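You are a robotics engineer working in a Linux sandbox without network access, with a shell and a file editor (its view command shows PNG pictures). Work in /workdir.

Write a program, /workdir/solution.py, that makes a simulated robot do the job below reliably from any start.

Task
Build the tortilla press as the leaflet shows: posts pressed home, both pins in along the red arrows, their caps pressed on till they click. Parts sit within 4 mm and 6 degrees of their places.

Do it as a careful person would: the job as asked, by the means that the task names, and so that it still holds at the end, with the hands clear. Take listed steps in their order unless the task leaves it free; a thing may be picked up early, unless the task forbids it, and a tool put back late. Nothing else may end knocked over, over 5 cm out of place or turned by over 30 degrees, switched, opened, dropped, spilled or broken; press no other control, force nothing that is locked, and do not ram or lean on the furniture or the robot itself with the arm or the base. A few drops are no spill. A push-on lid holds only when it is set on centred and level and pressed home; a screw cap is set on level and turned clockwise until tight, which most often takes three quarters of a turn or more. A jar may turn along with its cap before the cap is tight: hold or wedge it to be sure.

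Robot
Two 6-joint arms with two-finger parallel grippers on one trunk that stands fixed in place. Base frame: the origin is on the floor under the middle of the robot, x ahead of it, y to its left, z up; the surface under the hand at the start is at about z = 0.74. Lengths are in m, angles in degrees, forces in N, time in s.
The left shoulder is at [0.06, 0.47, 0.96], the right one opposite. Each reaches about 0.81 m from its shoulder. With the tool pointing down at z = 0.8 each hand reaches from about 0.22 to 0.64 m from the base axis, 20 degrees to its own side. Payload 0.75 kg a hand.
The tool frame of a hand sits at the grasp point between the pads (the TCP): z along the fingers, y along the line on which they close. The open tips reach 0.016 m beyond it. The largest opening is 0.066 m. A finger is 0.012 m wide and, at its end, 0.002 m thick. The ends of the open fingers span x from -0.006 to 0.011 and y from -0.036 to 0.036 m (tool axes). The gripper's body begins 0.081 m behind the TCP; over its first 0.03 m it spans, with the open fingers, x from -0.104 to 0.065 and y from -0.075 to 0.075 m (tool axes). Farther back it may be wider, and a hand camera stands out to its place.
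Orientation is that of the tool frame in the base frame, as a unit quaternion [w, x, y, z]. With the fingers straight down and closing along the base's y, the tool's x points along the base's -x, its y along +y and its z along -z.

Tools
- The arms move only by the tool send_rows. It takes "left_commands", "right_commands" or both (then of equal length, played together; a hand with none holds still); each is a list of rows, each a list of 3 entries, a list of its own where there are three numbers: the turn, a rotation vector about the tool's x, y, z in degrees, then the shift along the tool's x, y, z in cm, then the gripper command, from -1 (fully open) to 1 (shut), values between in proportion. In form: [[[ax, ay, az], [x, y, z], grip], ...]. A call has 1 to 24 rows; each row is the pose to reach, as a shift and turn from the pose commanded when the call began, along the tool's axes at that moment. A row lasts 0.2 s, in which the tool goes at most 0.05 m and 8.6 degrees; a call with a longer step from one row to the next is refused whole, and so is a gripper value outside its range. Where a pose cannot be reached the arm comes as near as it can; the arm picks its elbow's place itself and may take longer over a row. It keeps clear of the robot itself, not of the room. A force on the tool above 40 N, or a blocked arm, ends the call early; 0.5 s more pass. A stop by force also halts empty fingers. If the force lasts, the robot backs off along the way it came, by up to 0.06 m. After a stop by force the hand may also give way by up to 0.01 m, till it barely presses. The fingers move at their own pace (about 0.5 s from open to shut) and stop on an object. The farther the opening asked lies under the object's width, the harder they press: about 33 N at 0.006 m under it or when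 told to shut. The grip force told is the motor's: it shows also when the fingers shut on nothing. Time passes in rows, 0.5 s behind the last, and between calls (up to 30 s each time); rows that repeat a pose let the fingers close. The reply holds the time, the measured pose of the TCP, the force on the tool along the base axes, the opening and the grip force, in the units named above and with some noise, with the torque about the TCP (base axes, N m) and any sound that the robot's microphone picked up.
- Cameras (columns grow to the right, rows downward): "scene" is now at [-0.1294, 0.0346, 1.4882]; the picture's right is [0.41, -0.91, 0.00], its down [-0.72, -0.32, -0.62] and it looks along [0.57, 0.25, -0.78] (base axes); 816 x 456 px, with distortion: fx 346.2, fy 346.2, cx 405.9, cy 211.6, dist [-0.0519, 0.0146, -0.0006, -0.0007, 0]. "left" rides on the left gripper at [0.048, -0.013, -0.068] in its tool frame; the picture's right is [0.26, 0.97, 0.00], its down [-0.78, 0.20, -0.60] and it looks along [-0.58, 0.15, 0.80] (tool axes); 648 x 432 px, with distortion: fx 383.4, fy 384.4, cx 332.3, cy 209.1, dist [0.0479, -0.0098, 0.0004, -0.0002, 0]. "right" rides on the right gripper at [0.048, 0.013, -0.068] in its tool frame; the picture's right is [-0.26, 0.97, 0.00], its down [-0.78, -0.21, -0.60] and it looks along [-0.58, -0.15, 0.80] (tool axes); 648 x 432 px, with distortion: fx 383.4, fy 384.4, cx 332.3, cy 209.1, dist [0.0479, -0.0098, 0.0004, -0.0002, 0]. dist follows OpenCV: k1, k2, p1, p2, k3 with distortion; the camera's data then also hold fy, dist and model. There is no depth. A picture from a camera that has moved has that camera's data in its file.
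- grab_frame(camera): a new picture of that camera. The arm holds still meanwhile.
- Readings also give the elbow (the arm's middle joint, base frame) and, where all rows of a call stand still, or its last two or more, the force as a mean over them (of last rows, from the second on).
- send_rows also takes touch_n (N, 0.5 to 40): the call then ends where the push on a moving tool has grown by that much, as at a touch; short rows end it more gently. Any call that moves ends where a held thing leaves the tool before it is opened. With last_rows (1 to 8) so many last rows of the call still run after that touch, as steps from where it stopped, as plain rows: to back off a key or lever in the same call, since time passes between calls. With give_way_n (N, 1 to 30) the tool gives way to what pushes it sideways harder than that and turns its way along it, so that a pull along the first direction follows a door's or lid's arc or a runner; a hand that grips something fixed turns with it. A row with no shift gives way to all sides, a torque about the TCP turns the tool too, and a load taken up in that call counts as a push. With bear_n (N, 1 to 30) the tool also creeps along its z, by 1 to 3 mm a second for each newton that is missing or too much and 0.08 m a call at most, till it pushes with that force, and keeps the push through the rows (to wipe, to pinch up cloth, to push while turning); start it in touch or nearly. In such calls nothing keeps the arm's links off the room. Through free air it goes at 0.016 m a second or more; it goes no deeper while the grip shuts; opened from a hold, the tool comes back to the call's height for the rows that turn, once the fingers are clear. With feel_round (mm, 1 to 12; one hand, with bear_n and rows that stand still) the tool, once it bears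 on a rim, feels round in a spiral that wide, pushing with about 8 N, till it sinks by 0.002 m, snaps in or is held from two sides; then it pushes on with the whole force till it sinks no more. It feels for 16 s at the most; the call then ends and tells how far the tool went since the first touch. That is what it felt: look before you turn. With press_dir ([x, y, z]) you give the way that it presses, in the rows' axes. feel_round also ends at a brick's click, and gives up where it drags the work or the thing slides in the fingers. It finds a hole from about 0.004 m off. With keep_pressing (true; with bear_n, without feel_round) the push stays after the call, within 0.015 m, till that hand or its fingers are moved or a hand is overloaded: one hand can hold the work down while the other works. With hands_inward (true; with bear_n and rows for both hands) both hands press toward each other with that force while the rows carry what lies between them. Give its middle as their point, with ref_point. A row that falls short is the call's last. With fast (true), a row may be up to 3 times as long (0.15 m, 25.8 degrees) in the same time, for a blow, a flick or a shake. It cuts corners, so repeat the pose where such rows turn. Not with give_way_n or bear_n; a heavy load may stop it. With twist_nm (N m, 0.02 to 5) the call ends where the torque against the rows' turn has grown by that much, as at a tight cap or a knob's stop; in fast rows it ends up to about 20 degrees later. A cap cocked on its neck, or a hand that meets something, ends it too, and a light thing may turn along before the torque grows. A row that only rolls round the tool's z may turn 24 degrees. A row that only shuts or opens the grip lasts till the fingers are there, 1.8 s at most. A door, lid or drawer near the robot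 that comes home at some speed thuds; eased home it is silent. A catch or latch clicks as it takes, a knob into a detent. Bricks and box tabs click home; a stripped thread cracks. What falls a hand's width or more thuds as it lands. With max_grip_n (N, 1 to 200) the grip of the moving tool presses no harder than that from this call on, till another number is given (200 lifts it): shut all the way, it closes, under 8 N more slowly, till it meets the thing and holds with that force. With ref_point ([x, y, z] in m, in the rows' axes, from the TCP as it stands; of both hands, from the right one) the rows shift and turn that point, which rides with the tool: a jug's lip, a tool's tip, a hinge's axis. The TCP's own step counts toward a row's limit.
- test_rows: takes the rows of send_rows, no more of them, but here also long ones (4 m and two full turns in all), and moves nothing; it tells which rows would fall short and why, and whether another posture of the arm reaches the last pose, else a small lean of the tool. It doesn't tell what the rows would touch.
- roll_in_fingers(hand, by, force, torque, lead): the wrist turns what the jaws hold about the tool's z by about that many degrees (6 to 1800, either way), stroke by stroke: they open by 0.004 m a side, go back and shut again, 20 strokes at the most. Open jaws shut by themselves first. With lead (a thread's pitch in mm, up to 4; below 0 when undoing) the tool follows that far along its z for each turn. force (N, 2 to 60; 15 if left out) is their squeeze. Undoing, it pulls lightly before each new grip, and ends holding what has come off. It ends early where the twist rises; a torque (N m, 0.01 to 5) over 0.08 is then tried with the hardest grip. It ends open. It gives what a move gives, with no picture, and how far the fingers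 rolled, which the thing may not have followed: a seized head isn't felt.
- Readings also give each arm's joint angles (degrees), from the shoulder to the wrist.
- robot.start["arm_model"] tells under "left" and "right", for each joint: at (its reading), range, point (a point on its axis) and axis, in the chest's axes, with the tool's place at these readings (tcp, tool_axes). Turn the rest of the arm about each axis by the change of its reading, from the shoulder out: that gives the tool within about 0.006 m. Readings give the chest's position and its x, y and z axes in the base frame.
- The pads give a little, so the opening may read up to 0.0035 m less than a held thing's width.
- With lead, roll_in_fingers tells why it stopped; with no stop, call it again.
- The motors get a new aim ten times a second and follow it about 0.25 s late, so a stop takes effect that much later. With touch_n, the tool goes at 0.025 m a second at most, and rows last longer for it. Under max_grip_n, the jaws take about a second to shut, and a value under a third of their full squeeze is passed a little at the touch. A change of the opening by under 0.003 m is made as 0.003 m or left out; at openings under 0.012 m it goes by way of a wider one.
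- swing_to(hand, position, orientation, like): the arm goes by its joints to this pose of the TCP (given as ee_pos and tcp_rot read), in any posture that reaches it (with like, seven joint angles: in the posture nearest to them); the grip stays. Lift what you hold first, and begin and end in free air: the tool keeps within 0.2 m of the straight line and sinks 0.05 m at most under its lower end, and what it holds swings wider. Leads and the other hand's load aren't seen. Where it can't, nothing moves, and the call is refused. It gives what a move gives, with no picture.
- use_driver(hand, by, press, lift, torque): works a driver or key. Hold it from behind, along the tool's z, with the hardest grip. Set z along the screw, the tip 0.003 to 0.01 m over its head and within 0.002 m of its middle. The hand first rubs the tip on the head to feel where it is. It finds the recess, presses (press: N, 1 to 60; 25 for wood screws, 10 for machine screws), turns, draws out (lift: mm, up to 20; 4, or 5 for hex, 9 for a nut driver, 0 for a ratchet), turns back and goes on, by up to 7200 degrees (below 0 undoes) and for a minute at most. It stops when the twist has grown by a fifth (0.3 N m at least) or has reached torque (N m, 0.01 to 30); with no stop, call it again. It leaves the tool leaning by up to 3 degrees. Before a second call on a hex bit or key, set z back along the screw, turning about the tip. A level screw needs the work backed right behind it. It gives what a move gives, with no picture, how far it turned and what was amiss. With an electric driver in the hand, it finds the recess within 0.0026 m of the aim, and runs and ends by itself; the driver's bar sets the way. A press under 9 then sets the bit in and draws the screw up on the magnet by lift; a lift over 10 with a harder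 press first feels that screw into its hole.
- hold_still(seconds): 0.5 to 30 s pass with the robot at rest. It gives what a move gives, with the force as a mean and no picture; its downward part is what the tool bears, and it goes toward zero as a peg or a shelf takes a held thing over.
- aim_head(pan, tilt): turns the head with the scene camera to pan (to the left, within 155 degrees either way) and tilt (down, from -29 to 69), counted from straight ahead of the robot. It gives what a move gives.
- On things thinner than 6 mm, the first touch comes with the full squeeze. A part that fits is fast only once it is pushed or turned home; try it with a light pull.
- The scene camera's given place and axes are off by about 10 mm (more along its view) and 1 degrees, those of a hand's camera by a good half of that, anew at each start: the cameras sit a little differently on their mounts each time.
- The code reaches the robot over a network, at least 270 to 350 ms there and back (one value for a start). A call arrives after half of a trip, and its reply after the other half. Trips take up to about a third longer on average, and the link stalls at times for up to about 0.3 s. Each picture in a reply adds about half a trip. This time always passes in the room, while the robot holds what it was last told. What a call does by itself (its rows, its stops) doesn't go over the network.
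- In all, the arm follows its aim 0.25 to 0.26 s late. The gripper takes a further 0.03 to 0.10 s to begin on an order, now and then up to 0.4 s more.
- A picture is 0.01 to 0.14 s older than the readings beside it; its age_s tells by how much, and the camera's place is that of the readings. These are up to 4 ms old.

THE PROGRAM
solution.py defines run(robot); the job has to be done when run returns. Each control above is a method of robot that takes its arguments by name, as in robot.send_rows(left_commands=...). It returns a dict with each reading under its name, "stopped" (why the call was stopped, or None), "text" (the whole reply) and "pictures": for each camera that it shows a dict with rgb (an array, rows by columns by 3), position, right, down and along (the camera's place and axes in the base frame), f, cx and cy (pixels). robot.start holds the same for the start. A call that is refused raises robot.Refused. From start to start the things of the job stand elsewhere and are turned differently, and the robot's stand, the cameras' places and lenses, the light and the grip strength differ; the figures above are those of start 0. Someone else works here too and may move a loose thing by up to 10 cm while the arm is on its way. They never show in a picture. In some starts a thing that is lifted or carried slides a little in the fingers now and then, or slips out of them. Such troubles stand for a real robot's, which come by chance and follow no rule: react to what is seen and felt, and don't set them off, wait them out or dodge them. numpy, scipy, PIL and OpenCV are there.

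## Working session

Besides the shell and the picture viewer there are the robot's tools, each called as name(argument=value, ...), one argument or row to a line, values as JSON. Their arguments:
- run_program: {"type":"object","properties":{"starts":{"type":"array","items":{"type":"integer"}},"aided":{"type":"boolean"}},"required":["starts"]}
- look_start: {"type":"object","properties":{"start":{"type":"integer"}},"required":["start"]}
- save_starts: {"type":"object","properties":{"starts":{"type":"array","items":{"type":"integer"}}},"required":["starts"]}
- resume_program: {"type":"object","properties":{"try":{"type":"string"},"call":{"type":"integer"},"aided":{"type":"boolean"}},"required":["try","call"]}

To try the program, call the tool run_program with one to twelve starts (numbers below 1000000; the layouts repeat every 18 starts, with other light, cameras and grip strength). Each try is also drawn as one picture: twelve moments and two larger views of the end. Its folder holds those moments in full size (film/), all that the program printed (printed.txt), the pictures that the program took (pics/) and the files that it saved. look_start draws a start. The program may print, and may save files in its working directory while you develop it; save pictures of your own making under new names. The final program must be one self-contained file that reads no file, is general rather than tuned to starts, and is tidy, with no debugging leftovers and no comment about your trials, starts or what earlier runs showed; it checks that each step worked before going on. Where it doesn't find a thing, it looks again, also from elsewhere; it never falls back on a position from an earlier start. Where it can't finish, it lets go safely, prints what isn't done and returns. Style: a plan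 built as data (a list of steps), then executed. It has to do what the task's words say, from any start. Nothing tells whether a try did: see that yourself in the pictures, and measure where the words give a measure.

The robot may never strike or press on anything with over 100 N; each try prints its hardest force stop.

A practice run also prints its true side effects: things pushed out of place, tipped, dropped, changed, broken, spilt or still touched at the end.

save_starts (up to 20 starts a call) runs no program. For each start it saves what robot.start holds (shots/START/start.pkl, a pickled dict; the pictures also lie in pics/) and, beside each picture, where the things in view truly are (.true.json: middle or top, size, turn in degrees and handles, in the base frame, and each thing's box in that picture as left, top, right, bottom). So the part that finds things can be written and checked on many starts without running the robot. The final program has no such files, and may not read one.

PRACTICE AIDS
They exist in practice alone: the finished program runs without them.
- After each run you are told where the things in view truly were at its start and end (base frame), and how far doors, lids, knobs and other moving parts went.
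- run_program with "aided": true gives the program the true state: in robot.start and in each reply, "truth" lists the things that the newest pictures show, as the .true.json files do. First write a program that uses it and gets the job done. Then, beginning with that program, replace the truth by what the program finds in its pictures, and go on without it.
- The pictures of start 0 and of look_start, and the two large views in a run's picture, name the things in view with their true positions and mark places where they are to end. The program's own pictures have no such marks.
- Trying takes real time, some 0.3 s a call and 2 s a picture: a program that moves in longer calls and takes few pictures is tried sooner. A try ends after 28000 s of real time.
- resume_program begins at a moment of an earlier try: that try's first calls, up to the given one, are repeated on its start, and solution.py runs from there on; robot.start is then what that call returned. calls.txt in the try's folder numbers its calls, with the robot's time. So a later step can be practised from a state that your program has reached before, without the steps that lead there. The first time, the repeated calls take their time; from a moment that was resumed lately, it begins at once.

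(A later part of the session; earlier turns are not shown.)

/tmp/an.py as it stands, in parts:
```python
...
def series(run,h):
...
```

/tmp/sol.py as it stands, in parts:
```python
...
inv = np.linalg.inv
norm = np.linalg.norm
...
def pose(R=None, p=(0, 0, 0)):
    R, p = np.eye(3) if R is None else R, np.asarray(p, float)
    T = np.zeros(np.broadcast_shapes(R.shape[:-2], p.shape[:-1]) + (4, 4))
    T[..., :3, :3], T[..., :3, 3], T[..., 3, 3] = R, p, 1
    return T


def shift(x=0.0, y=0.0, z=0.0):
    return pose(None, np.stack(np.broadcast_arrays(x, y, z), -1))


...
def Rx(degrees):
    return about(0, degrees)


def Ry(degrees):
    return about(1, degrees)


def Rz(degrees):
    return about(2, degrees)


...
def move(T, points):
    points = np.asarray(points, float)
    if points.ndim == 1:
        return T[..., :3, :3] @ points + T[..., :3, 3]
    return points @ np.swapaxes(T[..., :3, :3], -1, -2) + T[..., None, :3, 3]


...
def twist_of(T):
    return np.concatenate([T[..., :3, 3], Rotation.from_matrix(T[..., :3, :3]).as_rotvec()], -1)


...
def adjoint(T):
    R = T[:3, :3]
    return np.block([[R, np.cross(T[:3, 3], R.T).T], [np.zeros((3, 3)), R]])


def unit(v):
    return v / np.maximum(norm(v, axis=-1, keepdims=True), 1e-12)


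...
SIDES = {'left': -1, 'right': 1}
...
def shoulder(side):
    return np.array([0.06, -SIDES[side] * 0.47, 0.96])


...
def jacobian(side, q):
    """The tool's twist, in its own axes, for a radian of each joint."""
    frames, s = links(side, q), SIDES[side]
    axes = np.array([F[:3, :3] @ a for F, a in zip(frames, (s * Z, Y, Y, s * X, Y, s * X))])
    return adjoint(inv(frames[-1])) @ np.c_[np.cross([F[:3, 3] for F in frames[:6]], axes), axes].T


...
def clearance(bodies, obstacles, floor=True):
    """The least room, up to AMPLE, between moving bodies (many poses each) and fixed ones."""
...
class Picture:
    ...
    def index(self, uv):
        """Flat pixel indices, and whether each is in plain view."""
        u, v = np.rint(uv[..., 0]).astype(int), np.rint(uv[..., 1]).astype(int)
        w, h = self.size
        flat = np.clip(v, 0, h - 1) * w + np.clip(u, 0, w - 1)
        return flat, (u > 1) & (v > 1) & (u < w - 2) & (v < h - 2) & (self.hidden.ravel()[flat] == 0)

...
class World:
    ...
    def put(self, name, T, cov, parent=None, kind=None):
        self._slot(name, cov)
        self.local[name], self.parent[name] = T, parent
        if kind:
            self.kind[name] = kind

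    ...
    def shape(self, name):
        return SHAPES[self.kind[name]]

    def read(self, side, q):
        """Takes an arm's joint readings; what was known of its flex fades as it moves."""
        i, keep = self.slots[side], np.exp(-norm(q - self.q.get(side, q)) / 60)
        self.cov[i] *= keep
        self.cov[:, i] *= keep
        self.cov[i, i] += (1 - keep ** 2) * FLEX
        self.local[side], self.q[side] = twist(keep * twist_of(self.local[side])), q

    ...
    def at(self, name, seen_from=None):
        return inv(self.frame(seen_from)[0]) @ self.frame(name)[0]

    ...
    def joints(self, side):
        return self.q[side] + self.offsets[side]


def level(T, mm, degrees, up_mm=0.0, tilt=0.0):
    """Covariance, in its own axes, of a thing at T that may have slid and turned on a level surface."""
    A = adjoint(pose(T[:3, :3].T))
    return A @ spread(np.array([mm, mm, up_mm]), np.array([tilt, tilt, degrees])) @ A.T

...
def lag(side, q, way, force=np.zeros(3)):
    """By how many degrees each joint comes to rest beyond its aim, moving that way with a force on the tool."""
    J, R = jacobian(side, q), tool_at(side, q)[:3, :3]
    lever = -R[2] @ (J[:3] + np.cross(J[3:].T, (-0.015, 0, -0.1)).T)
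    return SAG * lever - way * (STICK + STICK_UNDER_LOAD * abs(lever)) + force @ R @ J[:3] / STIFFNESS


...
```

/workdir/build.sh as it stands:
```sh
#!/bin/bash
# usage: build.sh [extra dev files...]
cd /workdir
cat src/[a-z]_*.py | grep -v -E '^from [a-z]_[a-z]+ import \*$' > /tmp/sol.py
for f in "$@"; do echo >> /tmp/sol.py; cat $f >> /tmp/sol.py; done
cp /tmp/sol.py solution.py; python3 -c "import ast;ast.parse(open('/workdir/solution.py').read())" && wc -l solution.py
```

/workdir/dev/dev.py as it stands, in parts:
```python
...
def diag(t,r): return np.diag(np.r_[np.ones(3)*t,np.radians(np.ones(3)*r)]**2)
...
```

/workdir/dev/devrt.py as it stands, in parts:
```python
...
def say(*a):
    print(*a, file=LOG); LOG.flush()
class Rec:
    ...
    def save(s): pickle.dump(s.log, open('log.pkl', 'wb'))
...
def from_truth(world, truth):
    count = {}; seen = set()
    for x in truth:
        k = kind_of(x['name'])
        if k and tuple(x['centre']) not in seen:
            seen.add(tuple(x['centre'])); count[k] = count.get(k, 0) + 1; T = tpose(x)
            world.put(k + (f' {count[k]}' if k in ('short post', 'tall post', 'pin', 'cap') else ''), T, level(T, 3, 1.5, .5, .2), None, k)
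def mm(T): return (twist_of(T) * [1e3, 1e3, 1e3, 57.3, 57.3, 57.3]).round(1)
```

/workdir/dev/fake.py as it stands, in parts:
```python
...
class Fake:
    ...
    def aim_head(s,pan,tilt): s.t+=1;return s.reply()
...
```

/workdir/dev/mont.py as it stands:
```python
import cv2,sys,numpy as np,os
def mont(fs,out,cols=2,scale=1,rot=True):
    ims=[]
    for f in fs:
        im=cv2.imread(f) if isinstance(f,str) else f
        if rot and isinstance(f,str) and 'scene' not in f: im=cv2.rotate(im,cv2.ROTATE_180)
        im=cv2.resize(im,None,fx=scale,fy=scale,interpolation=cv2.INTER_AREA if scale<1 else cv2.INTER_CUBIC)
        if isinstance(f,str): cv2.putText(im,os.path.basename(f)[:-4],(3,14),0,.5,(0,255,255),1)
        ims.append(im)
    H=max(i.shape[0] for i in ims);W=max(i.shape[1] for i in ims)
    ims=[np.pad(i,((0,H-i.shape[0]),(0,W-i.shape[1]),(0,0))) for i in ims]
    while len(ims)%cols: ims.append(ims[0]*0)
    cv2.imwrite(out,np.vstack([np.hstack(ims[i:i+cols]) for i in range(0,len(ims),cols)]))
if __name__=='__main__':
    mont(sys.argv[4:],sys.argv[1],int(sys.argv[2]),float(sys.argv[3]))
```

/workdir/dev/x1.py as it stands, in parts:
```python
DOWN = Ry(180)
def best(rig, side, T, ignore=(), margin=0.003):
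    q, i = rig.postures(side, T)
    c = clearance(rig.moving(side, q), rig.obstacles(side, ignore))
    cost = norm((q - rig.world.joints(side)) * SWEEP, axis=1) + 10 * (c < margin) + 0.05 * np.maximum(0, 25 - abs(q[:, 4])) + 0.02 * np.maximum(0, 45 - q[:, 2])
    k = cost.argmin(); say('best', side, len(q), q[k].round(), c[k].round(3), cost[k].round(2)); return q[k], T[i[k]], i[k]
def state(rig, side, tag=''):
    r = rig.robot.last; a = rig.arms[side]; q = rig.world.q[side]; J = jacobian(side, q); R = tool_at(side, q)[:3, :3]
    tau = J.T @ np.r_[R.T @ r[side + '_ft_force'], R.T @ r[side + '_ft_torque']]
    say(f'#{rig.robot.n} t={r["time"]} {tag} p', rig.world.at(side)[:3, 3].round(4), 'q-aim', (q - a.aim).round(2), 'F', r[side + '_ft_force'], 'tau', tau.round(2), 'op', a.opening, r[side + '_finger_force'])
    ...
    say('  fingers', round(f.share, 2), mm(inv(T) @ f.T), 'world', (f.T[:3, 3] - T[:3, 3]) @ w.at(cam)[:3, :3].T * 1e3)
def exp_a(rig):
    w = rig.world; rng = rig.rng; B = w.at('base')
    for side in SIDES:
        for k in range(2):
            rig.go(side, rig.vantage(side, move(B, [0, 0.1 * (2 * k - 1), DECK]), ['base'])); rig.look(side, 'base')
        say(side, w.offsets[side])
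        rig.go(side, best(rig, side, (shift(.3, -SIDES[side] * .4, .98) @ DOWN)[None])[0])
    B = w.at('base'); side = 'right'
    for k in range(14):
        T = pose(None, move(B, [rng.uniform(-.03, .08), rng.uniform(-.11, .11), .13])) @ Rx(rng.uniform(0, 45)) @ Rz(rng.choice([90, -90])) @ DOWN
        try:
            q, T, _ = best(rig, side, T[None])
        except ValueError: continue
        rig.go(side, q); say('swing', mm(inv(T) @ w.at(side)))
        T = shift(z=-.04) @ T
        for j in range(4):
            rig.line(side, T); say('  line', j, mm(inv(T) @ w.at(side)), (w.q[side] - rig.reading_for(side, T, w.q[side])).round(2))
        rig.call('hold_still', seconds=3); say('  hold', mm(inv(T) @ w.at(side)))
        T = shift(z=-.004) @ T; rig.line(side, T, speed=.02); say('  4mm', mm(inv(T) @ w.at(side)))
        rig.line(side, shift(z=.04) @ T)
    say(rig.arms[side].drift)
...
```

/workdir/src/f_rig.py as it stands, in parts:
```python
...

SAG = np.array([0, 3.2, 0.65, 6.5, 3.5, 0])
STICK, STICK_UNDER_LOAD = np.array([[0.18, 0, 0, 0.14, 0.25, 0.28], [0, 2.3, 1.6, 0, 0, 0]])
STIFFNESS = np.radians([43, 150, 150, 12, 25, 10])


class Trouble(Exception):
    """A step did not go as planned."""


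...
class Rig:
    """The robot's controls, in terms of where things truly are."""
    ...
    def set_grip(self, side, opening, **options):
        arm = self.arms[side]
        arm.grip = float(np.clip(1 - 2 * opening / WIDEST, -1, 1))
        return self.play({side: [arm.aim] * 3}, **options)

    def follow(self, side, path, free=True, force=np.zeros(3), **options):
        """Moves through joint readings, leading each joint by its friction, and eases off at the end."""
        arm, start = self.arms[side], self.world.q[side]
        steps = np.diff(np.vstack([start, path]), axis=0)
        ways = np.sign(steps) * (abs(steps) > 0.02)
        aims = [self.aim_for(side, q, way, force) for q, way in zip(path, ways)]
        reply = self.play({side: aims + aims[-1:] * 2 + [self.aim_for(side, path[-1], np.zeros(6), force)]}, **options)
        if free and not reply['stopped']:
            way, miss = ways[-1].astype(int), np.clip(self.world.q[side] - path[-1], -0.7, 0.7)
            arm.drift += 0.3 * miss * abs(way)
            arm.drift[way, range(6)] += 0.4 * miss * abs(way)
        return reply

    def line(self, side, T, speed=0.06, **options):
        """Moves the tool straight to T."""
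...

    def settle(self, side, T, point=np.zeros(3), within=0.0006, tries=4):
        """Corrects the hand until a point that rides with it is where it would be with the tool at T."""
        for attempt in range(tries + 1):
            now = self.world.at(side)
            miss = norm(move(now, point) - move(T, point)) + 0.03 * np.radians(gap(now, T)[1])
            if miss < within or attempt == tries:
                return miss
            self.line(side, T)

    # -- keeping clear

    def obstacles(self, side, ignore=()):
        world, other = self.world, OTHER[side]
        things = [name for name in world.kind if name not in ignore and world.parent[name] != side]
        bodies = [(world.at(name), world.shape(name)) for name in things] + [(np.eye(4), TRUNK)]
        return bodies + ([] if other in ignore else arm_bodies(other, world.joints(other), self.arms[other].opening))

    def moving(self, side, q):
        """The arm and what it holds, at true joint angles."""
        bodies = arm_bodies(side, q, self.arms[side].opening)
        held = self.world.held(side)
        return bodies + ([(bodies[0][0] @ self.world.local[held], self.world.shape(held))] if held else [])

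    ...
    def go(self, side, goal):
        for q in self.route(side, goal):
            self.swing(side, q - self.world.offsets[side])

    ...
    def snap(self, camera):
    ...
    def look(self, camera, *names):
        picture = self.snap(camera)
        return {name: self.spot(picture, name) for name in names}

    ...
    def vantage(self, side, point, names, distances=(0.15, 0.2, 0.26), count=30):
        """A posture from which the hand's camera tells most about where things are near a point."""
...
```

```bash
cd /workdir/src; cat > /tmp/an2.py <<'E'
from an import *
S=series('006_start2','right')
for i,s in enumerate(S[4:60]):
    if s['aims'] is None: print(s['k'],'hold',s['q']-s['q0']);continue
    A=s['aims'];q=s['q'];c=lag('right',q,np.zeros(6));b=lag('right',q,-np.ones(6))-c
    lead=A[-2] if len(A)>1 else A[-1]
    print(s['k'],s['n'][:4],len(A),'pull',(lead+c-s['q0']).round(2),'dq',s['q']-s['q0'],'left',(lead+c-q),'band',b[1:3])
E
cd /tmp; python3 an2.py
```

```text
12 send 8 pull [ 0.31  5.63  2.5  -0.04 -5.79 -0.8 ] dq [ 0.23  4.27  2.38 -0.1  -5.61 -0.62] left [ 0.07  1.35  0.11  0.06 -0.18 -0.18] band [1.25 0.47]
13 send 4 pull [-0.32  1.44 -0.93  0.2   0.35  0.41] dq [-0.3   0.27 -0.74  0.08  0.42  0.02] left [-0.02  1.17 -0.19  0.12 -0.08  0.39] band [1.25 0.47]
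14 send 4 pull [ 0.35 -1.42  0.72 -0.17 -0.65  0.45] dq [ 0.03 -0.07  0.28  0.02 -0.27 -0.04] left [ 0.32 -1.35  0.44 -0.19 -0.38  0.49] band [1.25 0.47]
15 send 4 pull [ 0.44 -1.41  0.51 -0.21 -0.43  0.58] dq [ 0.15 -0.16  0.28 -0.11 -0.17  0.13] left [ 0.28 -1.25  0.23 -0.11 -0.26  0.45] band [1.25 0.47]
16 hold [-0.01 -0.05 -0.09 -0.01  0.03 -0.  ]
17 send 5 pull [ 0.09  1.65  0.4   0.21 -0.75  0.08] dq [ 0.02  0.01  0.45  0.01 -0.56  0.01] left [ 0.07  1.64 -0.04  0.2  -0.2   0.07] band [1.25 0.47]
18 send 7 pull [ 0.07 -3.63 -3.38  0.07  5.69  0.13] dq [ 0.02 -2.19 -3.32  0.18  5.69 -0.11] left [ 0.05 -1.44 -0.06 -0.11 -0.    0.24] band [1.25 0.48]
19 swin 1 pull [ -7.73  11.31 -21.29   7.5    2.47  -8.79] dq [ -7.49  10.07 -21.32   7.13   3.01  -8.48] left [-0.24  1.24  0.03  0.37 -0.54 -0.31] band [1.37 0.52]
20 send 8 pull [-0.35  4.8   4.05  0.78 -6.51 -1.43] dq [-0.29  3.22  3.66  0.79 -5.86 -1.42] left [-0.05  1.57  0.4  -0.01 -0.65 -0.01] band [1.37 0.51]
21 send 4 pull [-0.07  1.59  0.52 -0.36 -0.93  0.63] dq [-0.    0.2   0.82 -0.18 -0.88  0.2 ] left [-0.07  1.39 -0.3  -0.18 -0.04  0.42] band [1.37 0.5 ]
22 send 4 pull [-0.08 -1.69 -0.97 -0.06  0.53 -0.14] dq [ 0.01 -0.57 -0.23 -0.03  0.15 -0.01] left [-0.09 -1.12 -0.74 -0.03  0.38 -0.13] band [1.37 0.51]
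23 send 4 pull [-0.12  1.97 -1.02 -0.03  0.62 -0.17] dq [-0.18  0.26 -1.01 -0.09  0.82 -0.1 ] left [ 0.06  1.71 -0.01  0.06 -0.2  -0.08] band [1.37 0.51]
24 hold [ 0.02  0.03 -0.24  0.01  0.14  0.01]
25 send 6 pull [ 0.43  2.04  1.07  0.17 -1.37  0.05] dq [ 0.19  0.64  0.44  0.16 -0.82 -0.03] left [ 0.25  1.39  0.62  0.01 -0.56  0.08] band [1.37 0.51]
26 send 7 pull [ 0.03 -3.69 -2.93 -0.49  5.19  1.29] dq [ 0.02 -2.02 -3.4  -0.26  5.55  0.92] left [ 0.01 -1.67  0.47 -0.23 -0.36  0.38] band [1.37 0.51]
27 swin 1 pull [ -9.11  -9.73  26.43  35.22 -26.9  148.21] dq [ -8.99  -8.57  26.21  35.17 -26.86 147.71] left [-0.13 -1.16  0.22  0.05 -0.04  0.5 ] band [1.28 0.49]
28 send 6 pull [-0.2   3.91  1.68  3.37 -3.79 -4.47] dq [-0.2   2.6   1.26  3.3  -3.38 -4.49] left [ 0.    1.3   0.43  0.07 -0.41  0.02] band [1.28 0.47]
29 send 4 pull [ 0.08  1.33  0.23  0.12 -0.15  0.56] dq [-0.    0.    0.19  0.05 -0.2   0.36] left [0.08 1.32 0.04 0.07 0.05 0.2 ] band [1.28 0.47]
30 send 4 pull [ 0.08  1.34 -0.17 -0.03  0.27 -0.32] dq [ 0.03 -0.01  0.    0.05  0.4  -0.47] left [ 0.05  1.35 -0.17 -0.08 -0.13  0.15] band [1.28 0.47]
31 send 4 pull [-0.03  1.38 -0.38 -0.23 -0.46  0.57] dq [-0.02 -0.02 -0.12 -0.11 -0.22  0.19] left [-0.    1.4  -0.26 -0.12 -0.24  0.38] band [1.28 0.47]
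32 hold [-0.02 -0.04  0.03  0.07  0.07 -0.03]
33 send 4 pull [ 0.09  1.89 -0.37  0.42 -0.54 -0.32] dq [ 0.05  0.38  0.01  0.01 -0.45  0.12] left [ 0.05  1.51 -0.38  0.41 -0.08 -0.44] band [1.28 0.47]
34 send 7 pull [ 0.05 -5.06 -1.59 -2.99  3.61  4.46] dq [ 0.01 -3.92 -0.98 -2.38  3.47  3.69] left [ 0.04 -1.14 -0.62 -0.61  0.14  0.77] band [1.28 0.49]
35 swin 1 pull [  28.4    -8.21    5.52  -37.96    8.83 -129.23] dq [  28.28   -7.17    5.34  -37.79    8.6  -129.  ] left [ 0.13 -1.04  0.19 -0.17  0.23 -0.24] band [1.24 0.5 ]
36 send 6 pull [ 0.13  3.63  2.75  0.54 -5.44 -1.31] dq [ 0.18  2.09  2.58  0.42 -5.4  -1.03] left [-0.06  1.54  0.17  0.12 -0.05 -0.29] band [1.23 0.48]
37 send 4 pull [-0.14  1.57  0.22 -0.47  0.16 -0.41] dq [-0.11  0.34 -0.03 -0.22  0.19 -0.16] left [-0.03  1.24  0.25 -0.25 -0.03 -0.24] band [1.23 0.48]
38 send 4 pull [-0.05 -1.52  0.32  0.38 -0.24  0.08] dq [-0.02 -0.4   0.25  0.23 -0.58 -0.09] left [-0.03 -1.12  0.07  0.15  0.34  0.17] band [1.23 0.48]
39 send 4 pull [ 0.06  1.46 -0.67 -0.35  0.59  0.63] dq [ 0.02  0.03 -0.08 -0.29  0.47  0.41] left [ 0.04  1.44 -0.59 -0.06  0.13  0.21] band [1.23 0.48]
40 hold [-0.02 -0.01 -0.11  0.09  0.13  0.  ]
41 send 5 pull [ 0.06  1.87  0.3   0.45 -0.48 -0.76] dq [-0.    0.58  0.28  0.27 -0.87 -0.6 ] left [ 0.06  1.29  0.03  0.19  0.39 -0.16] band [1.23 0.48]
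42 send 7 pull [ 0.06 -4.64 -2.89 -0.7   5.91  1.38] dq [ 0.   -3.97 -2.02 -0.38  5.56  0.9 ] left [ 0.06 -0.67 -0.87 -0.31  0.35  0.47] band [1.23 0.5 ]
43 swin 1 pull [-18.76  10.79 -17.03  13.21   1.72 -23.7 ] dq [-18.58   9.12 -16.07  12.82   1.52 -23.43] left [-0.18  1.67 -0.96  0.4   0.19 -0.28] band [1.34 0.53]
44 send 8 pull [-0.28  6.05  1.61  1.87 -4.6  -2.81] dq [-0.06  4.21  1.59  1.9  -4.49 -2.58] left [-0.21  1.84  0.02 -0.03 -0.11 -0.23] band [1.34 0.51]
45 send 4 pull [-0.34  2.01  0.04 -0.5  -0.45 -0.26] dq [-0.    0.37 -0.   -0.51 -0.51  0.48] left [-0.34  1.64  0.04  0.01  0.06 -0.74] band [1.35 0.51]
46 send 4 pull [-0.47 -1.02  0.06  0.45  0.18 -1.12] dq [-0.25 -0.02  0.06  0.49 -0.15 -0.88] left [-0.22 -1.   -0.   -0.04  0.33 -0.23] band [1.35 0.51]
47 send 4 pull [ 0.23 -1.07 -0.83 -0.31  0.46  0.73] dq [ 0.04 -0.03 -0.19 -0.18  0.22  0.27] left [ 0.19 -1.04 -0.64 -0.12  0.24  0.46] band [1.35 0.51]
48 hold [-0.   -0.04  0.13 -0.03 -0.05 -0.  ]
49 send 4 pull [ 0.21  1.92  0.24  0.2  -0.37 -0.45] dq [ 0.01  0.33  0.35  0.14 -0.47 -0.47] left [ 0.2   1.59 -0.11  0.07  0.1   0.01] band [1.34 0.51]
50 send 7 pull [ 0.02 -4.11 -3.11 -1.37  5.17  3.13] dq [-0.04 -2.96 -2.64 -1.3   4.96  2.88] left [ 0.05 -1.15 -0.47 -0.07  0.2   0.25] band [1.35 0.52]
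51 swin 1 pull [  7.98   1.55  -6.84 -14.7   15.39  14.77] dq [  7.75   0.16  -6.02 -14.14  14.77  14.41] left [ 0.23  1.4  -0.82 -0.57  0.62  0.36] band [1.33 0.51]
52 send 8 pull [ 0.43  5.25  2.54 -0.44 -5.   -0.43] dq [ 0.18  3.72  2.24 -0.3  -4.75 -0.1 ] left [ 0.25  1.53  0.3  -0.14 -0.25 -0.33] band [1.34 0.5 ]
53 send 4 pull [ 0.29 -1.13  0.51 -0.19 -0.48 -0.44] dq [ 0.01  0.03  0.04 -0.16 -0.38 -0.22] left [ 0.28 -1.16  0.46 -0.03 -0.1  -0.22] band [1.34 0.5 ]
54 send 4 pull [ 0.31 -1.2   0.64  0.17  0.18  0.37] dq [ 0.02 -0.08  0.54  0.15 -0.05  0.03] left [ 0.29 -1.12  0.1   0.01  0.22  0.33] band [1.33 0.5 ]
55 send 4 pull [ 0.31  1.56 -0.75 -0.13  0.29  0.35] dq [ 0.07  0.44 -0.53  0.01  0.25  0.09] left [ 0.24  1.12 -0.22 -0.15  0.04  0.26] band [1.34 0.5 ]
56 hold [-0.   -0.06  0.31 -0.   -0.34 -0.  ]
57 send 4 pull [-0.24 -1.31  0.41 -0.17 -0.47 -0.36] dq [-0.02 -0.05  0.31 -0.09 -0.61 -0.  ] left [-0.22 -1.26  0.1  -0.09  0.14 -0.36] band [1.33 0.5 ]
58 send 7 pull [-0.02 -3.8  -3.54 -0.26  5.99  0.7 ] dq [ 0.01 -2.85 -3.02 -0.02  5.92  0.4 ] left [-0.03 -0.95 -0.52 -0.24  0.07  0.3 ] band [1.33 0.51]
59 swin 1 pull [ -1.19 -25.63  54.11  44.15 -43.87 -39.78] dq [ -1.17 -24.62  53.54  43.92 -43.25 -39.59] left [-0.03 -1.01  0.57  0.23 -0.62 -0.19] band [1.05 0.46]
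60 send 6 pull [ -0.03   5.     1.92  10.59  -4.25 -12.01] dq [ -0.05   3.62   1.91  10.46  -4.1  -11.83] left [ 0.02  1.37  0.01  0.13 -0.16 -0.18] band [1.05 0.43]
61 send 4 pull [ 0.02  1.6  -0.12  0.24 -0.28  0.46] dq [-0.02  0.13  0.05  0.02 -0.29  0.44] left [ 0.04  1.48 -0.18  0.22  0.01  0.02] band [1.05 0.43]
62 send 4 pull [ 0.28  1.62 -0.45  0.31  0.18 -0.61] dq [ 0.07  0.02  0.03 -0.18  0.32 -0.12] left [ 0.21  1.6  -0.49  0.49 -0.13 -0.5 ] band [1.05 0.43]
63 send 4 pull [-0.27  1.72 -0.55  0.72 -0.3  -0.63] dq [-0.2   0.4  -0.05  0.62 -0.21 -0.49] left [-0.07  1.33 -0.51  0.1  -0.09 -0.14] band [1.05 0.42]
64 hold [ 0.04 -0.02 -0.01 -0.03 -0.03 -0.01]
65 send 4 pull [ 0.38  1.74 -0.01  1.07 -0.35 -1.19] dq [-0.    0.52 -0.25  0.52 -0.   -0.58] left [ 0.39  1.22  0.24  0.55 -0.35 -0.6 ] band [1.05 0.42]
66 send 7 pull [  0.48  -5.96  -1.29 -10.18   3.09  11.39] dq [ 0.2  -5.2  -0.52 -9.51  3.   10.78] left [ 0.28 -0.75 -0.77 -0.67  0.09  0.61] band [1.05 0.46]
67 swin 1 pull [ -8.83  27.73 -55.27 -27.4   30.61 203.57] dq [ -8.76  26.22 -54.48 -27.    30.35 202.81] left [-0.07  1.52 -0.78 -0.4   0.26  0.76] band [1.35 0.51]
```

```bash
cd /workdir/runs/006_start11; python3 ../../dev/mont.py /tmp/m.png 2 1.2 v0033.jpg v0039.jpg v0051.jpg v0062.jpg; sed -i 's/if rot and isinstance(f,str) and .scene. not in f/if rot and isinstance(f,str) and "scene" not in f and not f.endswith("jpg")/' ../../dev/mont.py; python3 ../../dev/mont.py /tmp/m.png 2 1.2 v0033.jpg v0039.jpg v0051.jpg v0062.jpg
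```

```text
(no output)
```

View /tmp/m.png

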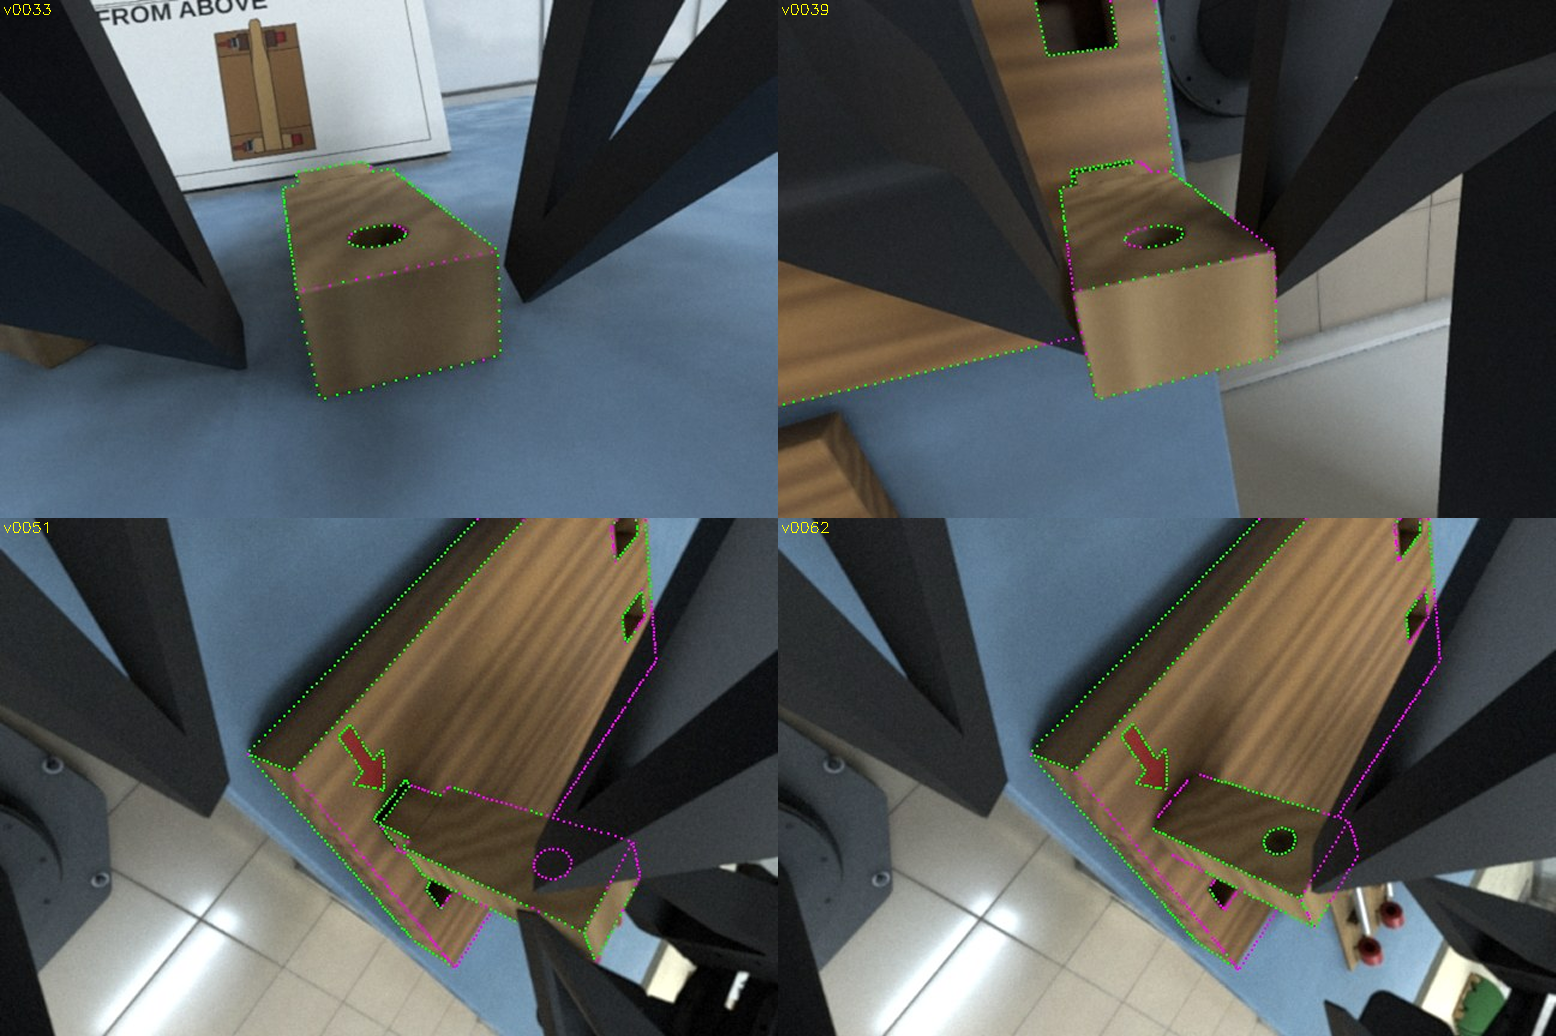

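View /workdir/runs/006_start2/film.png

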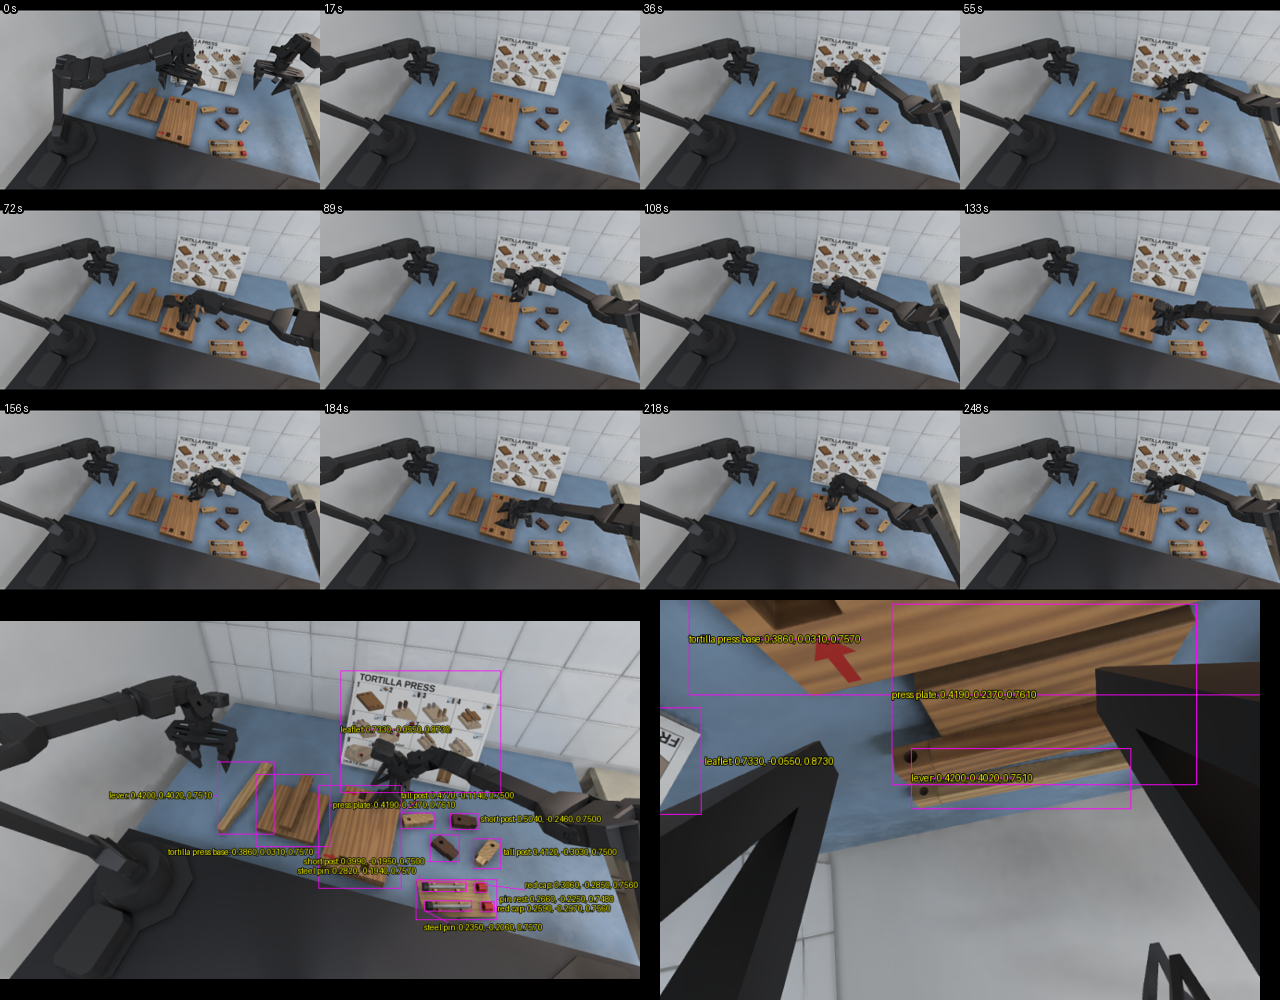

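```bash
cd /workdir/src && python3 - <<'E'
s=open('f_rig.py').read()
s=s.replace('''SAG = np.array([0, 3.2, 0.65, 6.5, 3.5, 0])
STICK, STICK_UNDER_LOAD = np.array([[0.18, 0, 0, 0.14, 0.25, 0.28], [0, 2.3, 1.6, 0, 0, 0]])
STIFFNESS = np.radians([43, 150, 150, 12, 25, 10])''','''SAG = np.array([0, 3.0, 1.0, 6.5, 3.5, 0])
STICK, STICK_UNDER_LOAD = np.array([[0.15, 0, 0, 0.14, 0.18, 0.28], [0, 2.3, 1.2, 0, 0, 0]])
STIFFNESS = np.radians([140, 210, 260, 75, 110, 13])''')
s=s.replace('''            arm.drift += 0.3 * miss * abs(way)
            arm.drift[way, range(6)] += 0.4 * miss * abs(way)''','''            arm.drift += 0.1 * miss * abs(way)
            arm.drift[way, range(6)] += 0.15 * miss * abs(way)''')
s=s.replace('ways = np.sign(steps) * (abs(steps) > 0.02)','ways = np.sign(steps) * (abs(steps).sum(0) > 0.06)')
a=s.index('    def settle');b=s.index('    # -- keeping clear')
s=s[:a]+'''    def settle(self, side, T, point=np.zeros(3), loose=np.zeros(3), within=0.0006, tries=5):
        """Nudges the joints until a point that rides with the tool is where it would be with the tool at T.

        An error along the loose direction counts for little."""
        at_point = adjoint(pose(None, -point))
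        weights = np.diag([1, 1, 1, 0.04, 0.04, 0.04])
        along = loose @ T[:3, :3]
        weights[:3, :3] -= 0.75 * np.outer(along, along)
        for attempt in range(tries + 1):
            miss = weights @ at_point @ twist_of(inv(self.world.at(side)) @ T)
            if norm(miss) < within or attempt == tries:
                return norm(miss)
            J = weights @ at_point @ jacobian(side, self.world.joints(side))
            step = np.degrees(np.linalg.solve(J.T @ J + np.diag(RELUCTANCE ** 2), J.T @ miss))
            self.follow(side, (self.world.q[side] + step * (abs(step) > 0.06))[None])

'''+s[b:]
s=s.replace('''class Trouble''','''RELUCTANCE = np.array([0.05, 0.12, 0.15, 0.04, 0.04, 0.01])
PARKED = np.array([0.0, -40, 122, 0, 98, 0])


class Trouble''').replace('13])\n\n\nRELUC','13])\nRELUC')
open('f_rig.py','w').write(s)
E
cd ..; python3 - <<'E'
s=open('dev/x1.py').read()
s=s[:s.index('def exp_a')]+'''
def calibrate(rig):
    w = rig.world
    for side in SIDES:
        B = w.at('base')
        for k in range(3):
            p = B[:3, 3] + [(-.13, 0, .03), (.1, 0, .03), (-.08, -SIDES[side] * .2, 0)][k]
            rig.go(side, rig.vantage(side, p, ['base'], (.25, .3))); rig.look(side, *w.kind)
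        rig.go(side, PARKED)
def exp_drag(rig):
    w = rig.world; side = 'right'
    name = max([n for n in w.kind if 'post' in n], key=lambda n: norm(w.at(n)[:3, 3] - shoulder(side)))
    rig.set_grip(side, 0)
    for rep in range(2):
        P = move(w.at(name), w.shape(name).middle) + .01 * Z; d = unit((P - shoulder(side)) * (1, 1, 0)); az = np.degrees(np.arctan2(d[1], d[0]))
        G = Rz(az) @ Ry(-48 if rep == 0 else -25) @ DOWN @ shift(-.0047, 0, -.016)
        q, T, _ = best(rig, side, (pose(None, P + .04 * Z) @ G)[None]); rig.go(side, q); rig.look(side, name)
        P = move(w.at(name), w.shape(name).middle) + .01 * Z; T = pose(None, P) @ G
        rig.line(side, shift(z=.008) @ T); rig.settle(side, shift(z=.004) @ T, tries=2); rig.line(side, shift(z=-.001) @ T, free=False, force=3 * Z); state(rig, side, 'touch')
        rig.line(side, pose(None, -.06 * d) @ T, speed=.04, free=False, force=4 * Z + 2 * d); state(rig, side, 'dragged')
        rig.line(side, shift(z=.05) @ w.at(side), free=False); old = w.at(name)
        w.put(name, pose(None, -.05 * d) @ old, level(old, 20, 15)); rig.look(side, name); say('post moved', mm(inv(old) @ w.at(name)))
def exp_near(rig):
    w = rig.world
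    rig.set_grip('right', .03); rig.set_grip('left', .03)
    Tr = shift(.38, 0, .95) @ Rx(60) @ Rz(np.array([90, -90])) @ DOWN; Tl = shift(.38, 0, .95) @ Rx(-60) @ Rz(np.array([90, -90])) @ DOWN
    q, Tr, _ = best(rig, 'right', Tr @ shift(z=-.02)); rig.go('right', q); rig.line('right', Tr)
    q, Tl, _ = best(rig, 'left', Tl @ shift(z=-.08)); rig.go('left', q); rig.snap('left'); rig.snap('right'); rig.snap('scene')
    for d in (.03, .02, .01):
        Tl = Tl @ shift(z=d); r = rig.line('left', Tl, free=False); say('near', mm(inv(Tl) @ w.at('left')), w.at('left', 'right')[:3, 3], clearance(rig.moving('left', w.joints('left')[None]), rig.obstacles('left')))
    rig.snap('left'); rig.snap('right')
    rig.line('left', Tl @ shift(z=-.06)); Tl = pose(None, move(Tr, [.005, 0, .01])) @ Rx(-80) @ Rz(np.array([0, 180])) @ DOWN @ shift(-.005)
    q, Tl, _ = best(rig, 'left', Tl @ shift(z=-.08)); rig.go('left', q)
    for d in (.04, .02, .01, .005):
        Tl = Tl @ shift(z=d); r = rig.line('left', Tl, free=False); say('cross', mm(inv(Tl) @ w.at('left')), w.at('left', 'right')[:3, 3], clearance(rig.moving('left', w.joints('left')[None]), rig.obstacles('left')))
    rig.snap('left'); rig.snap('right'); rig.line('left', Tl @ shift(z=-.08))
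def exp_settle(rig):
    w = rig.world; rng = rig.rng; B = w.at('base'); side = 'right'
    for k in range(10):
        T = pose(None, move(B, [rng.uniform(-.03, .08), rng.uniform(-.11, .11), .13])) @ Rx(rng.uniform(0, 45)) @ Rz(rng.choice([90, -90])) @ DOWN
        try: q, T, _ = best(rig, side, T[None])
        except ValueError: continue
        rig.go(side, q); T = shift(z=-.04) @ T; rig.line(side, T); n = rig.robot.n
        e0 = (w.at(side) - T)[:3, 3] * 1e3; m = rig.settle(side, T, np.array([0, 0, .03]), Z, tries=8); e1 = (w.at(side) - T)[:3, 3] * 1e3; n = rig.robot.n - n
        T = shift(z=-.008) @ T; rig.line(side, T, speed=.02); say('line', e0.round(1), 'settle', n, round(m * 1e3, 2), e1.round(1), '8mm', ((w.at(side) - T)[:3, 3] * 1e3).round(1))
    say(rig.arms[side].drift)
def exp_rest(rig):
    w = rig.world; side = 'right'
    for az, el, d in ((0, 170, .2), (0, 125, .18), (90, 125, .18), (-60, 120, .16)):
        T = pose(None, w.at('rest')[:3, 3]) @ Rz(az) @ Ry(el) @ Rz(np.array([90, -90])) @ shift(z=-d) @ inv(w.local['right camera'])
        try: rig.go(side, best(rig, side, T, margin=.01)[0])
        except (ValueError, Trouble): continue
        rig.look(side, 'rest', 'pin 1', 'pin 2', 'cap 1', 'cap 2')
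def run(robot):
    robot = Rec(robot)
    try:
        rig = Rig(robot); w = rig.world; from_truth(w, robot.start['truth'])
        for side in SIDES: rig.go(side, PARKED)
        robot.aim_head(pan=0, tilt=53); rig.snap('scene'); from_truth(w, robot.truth); pickle.dump(robot.truth, open('truth.pkl', 'wb'))
        rig.look('scene', *w.kind)
        calibrate(rig)
        x = w.at('base')[0, 3]; far = max(norm(w.at(n)[:2, 3] - shoulder('right')[:2]) for n in w.kind if 'post' in n)
        say('base', x, far)
        if far > .67: exp_drag(rig)
        elif x < .37: exp_settle(rig)
        elif x < .425: exp_near(rig)
        elif x > .52: exp_rest(rig)
    except Exception: say(traceback.format_exc()); print(traceback.format_exc()[-300:])
    finally: robot.save()
'''
open('dev/x2.py','w').write(s)
E
./build.sh dev/devrt.py dev/x2.py; time python3 dev/fake.py 0 2 4 9 8; grep -n -E "^base|Error|Trouble" /tmp/fk/log.txt | cut -c1-250
```

```text
1217 solution.py
1:base 0.431 0.7165225475352828
10:base 0.358 0.537372380063793
30:base 0.42 0.5178172696292791
41:base 0.526 0.6228754723167775
46:base 0.498 0.6914225206513437
real	0m10.602s
user	0m10.548s
sys	0m0.156s
```

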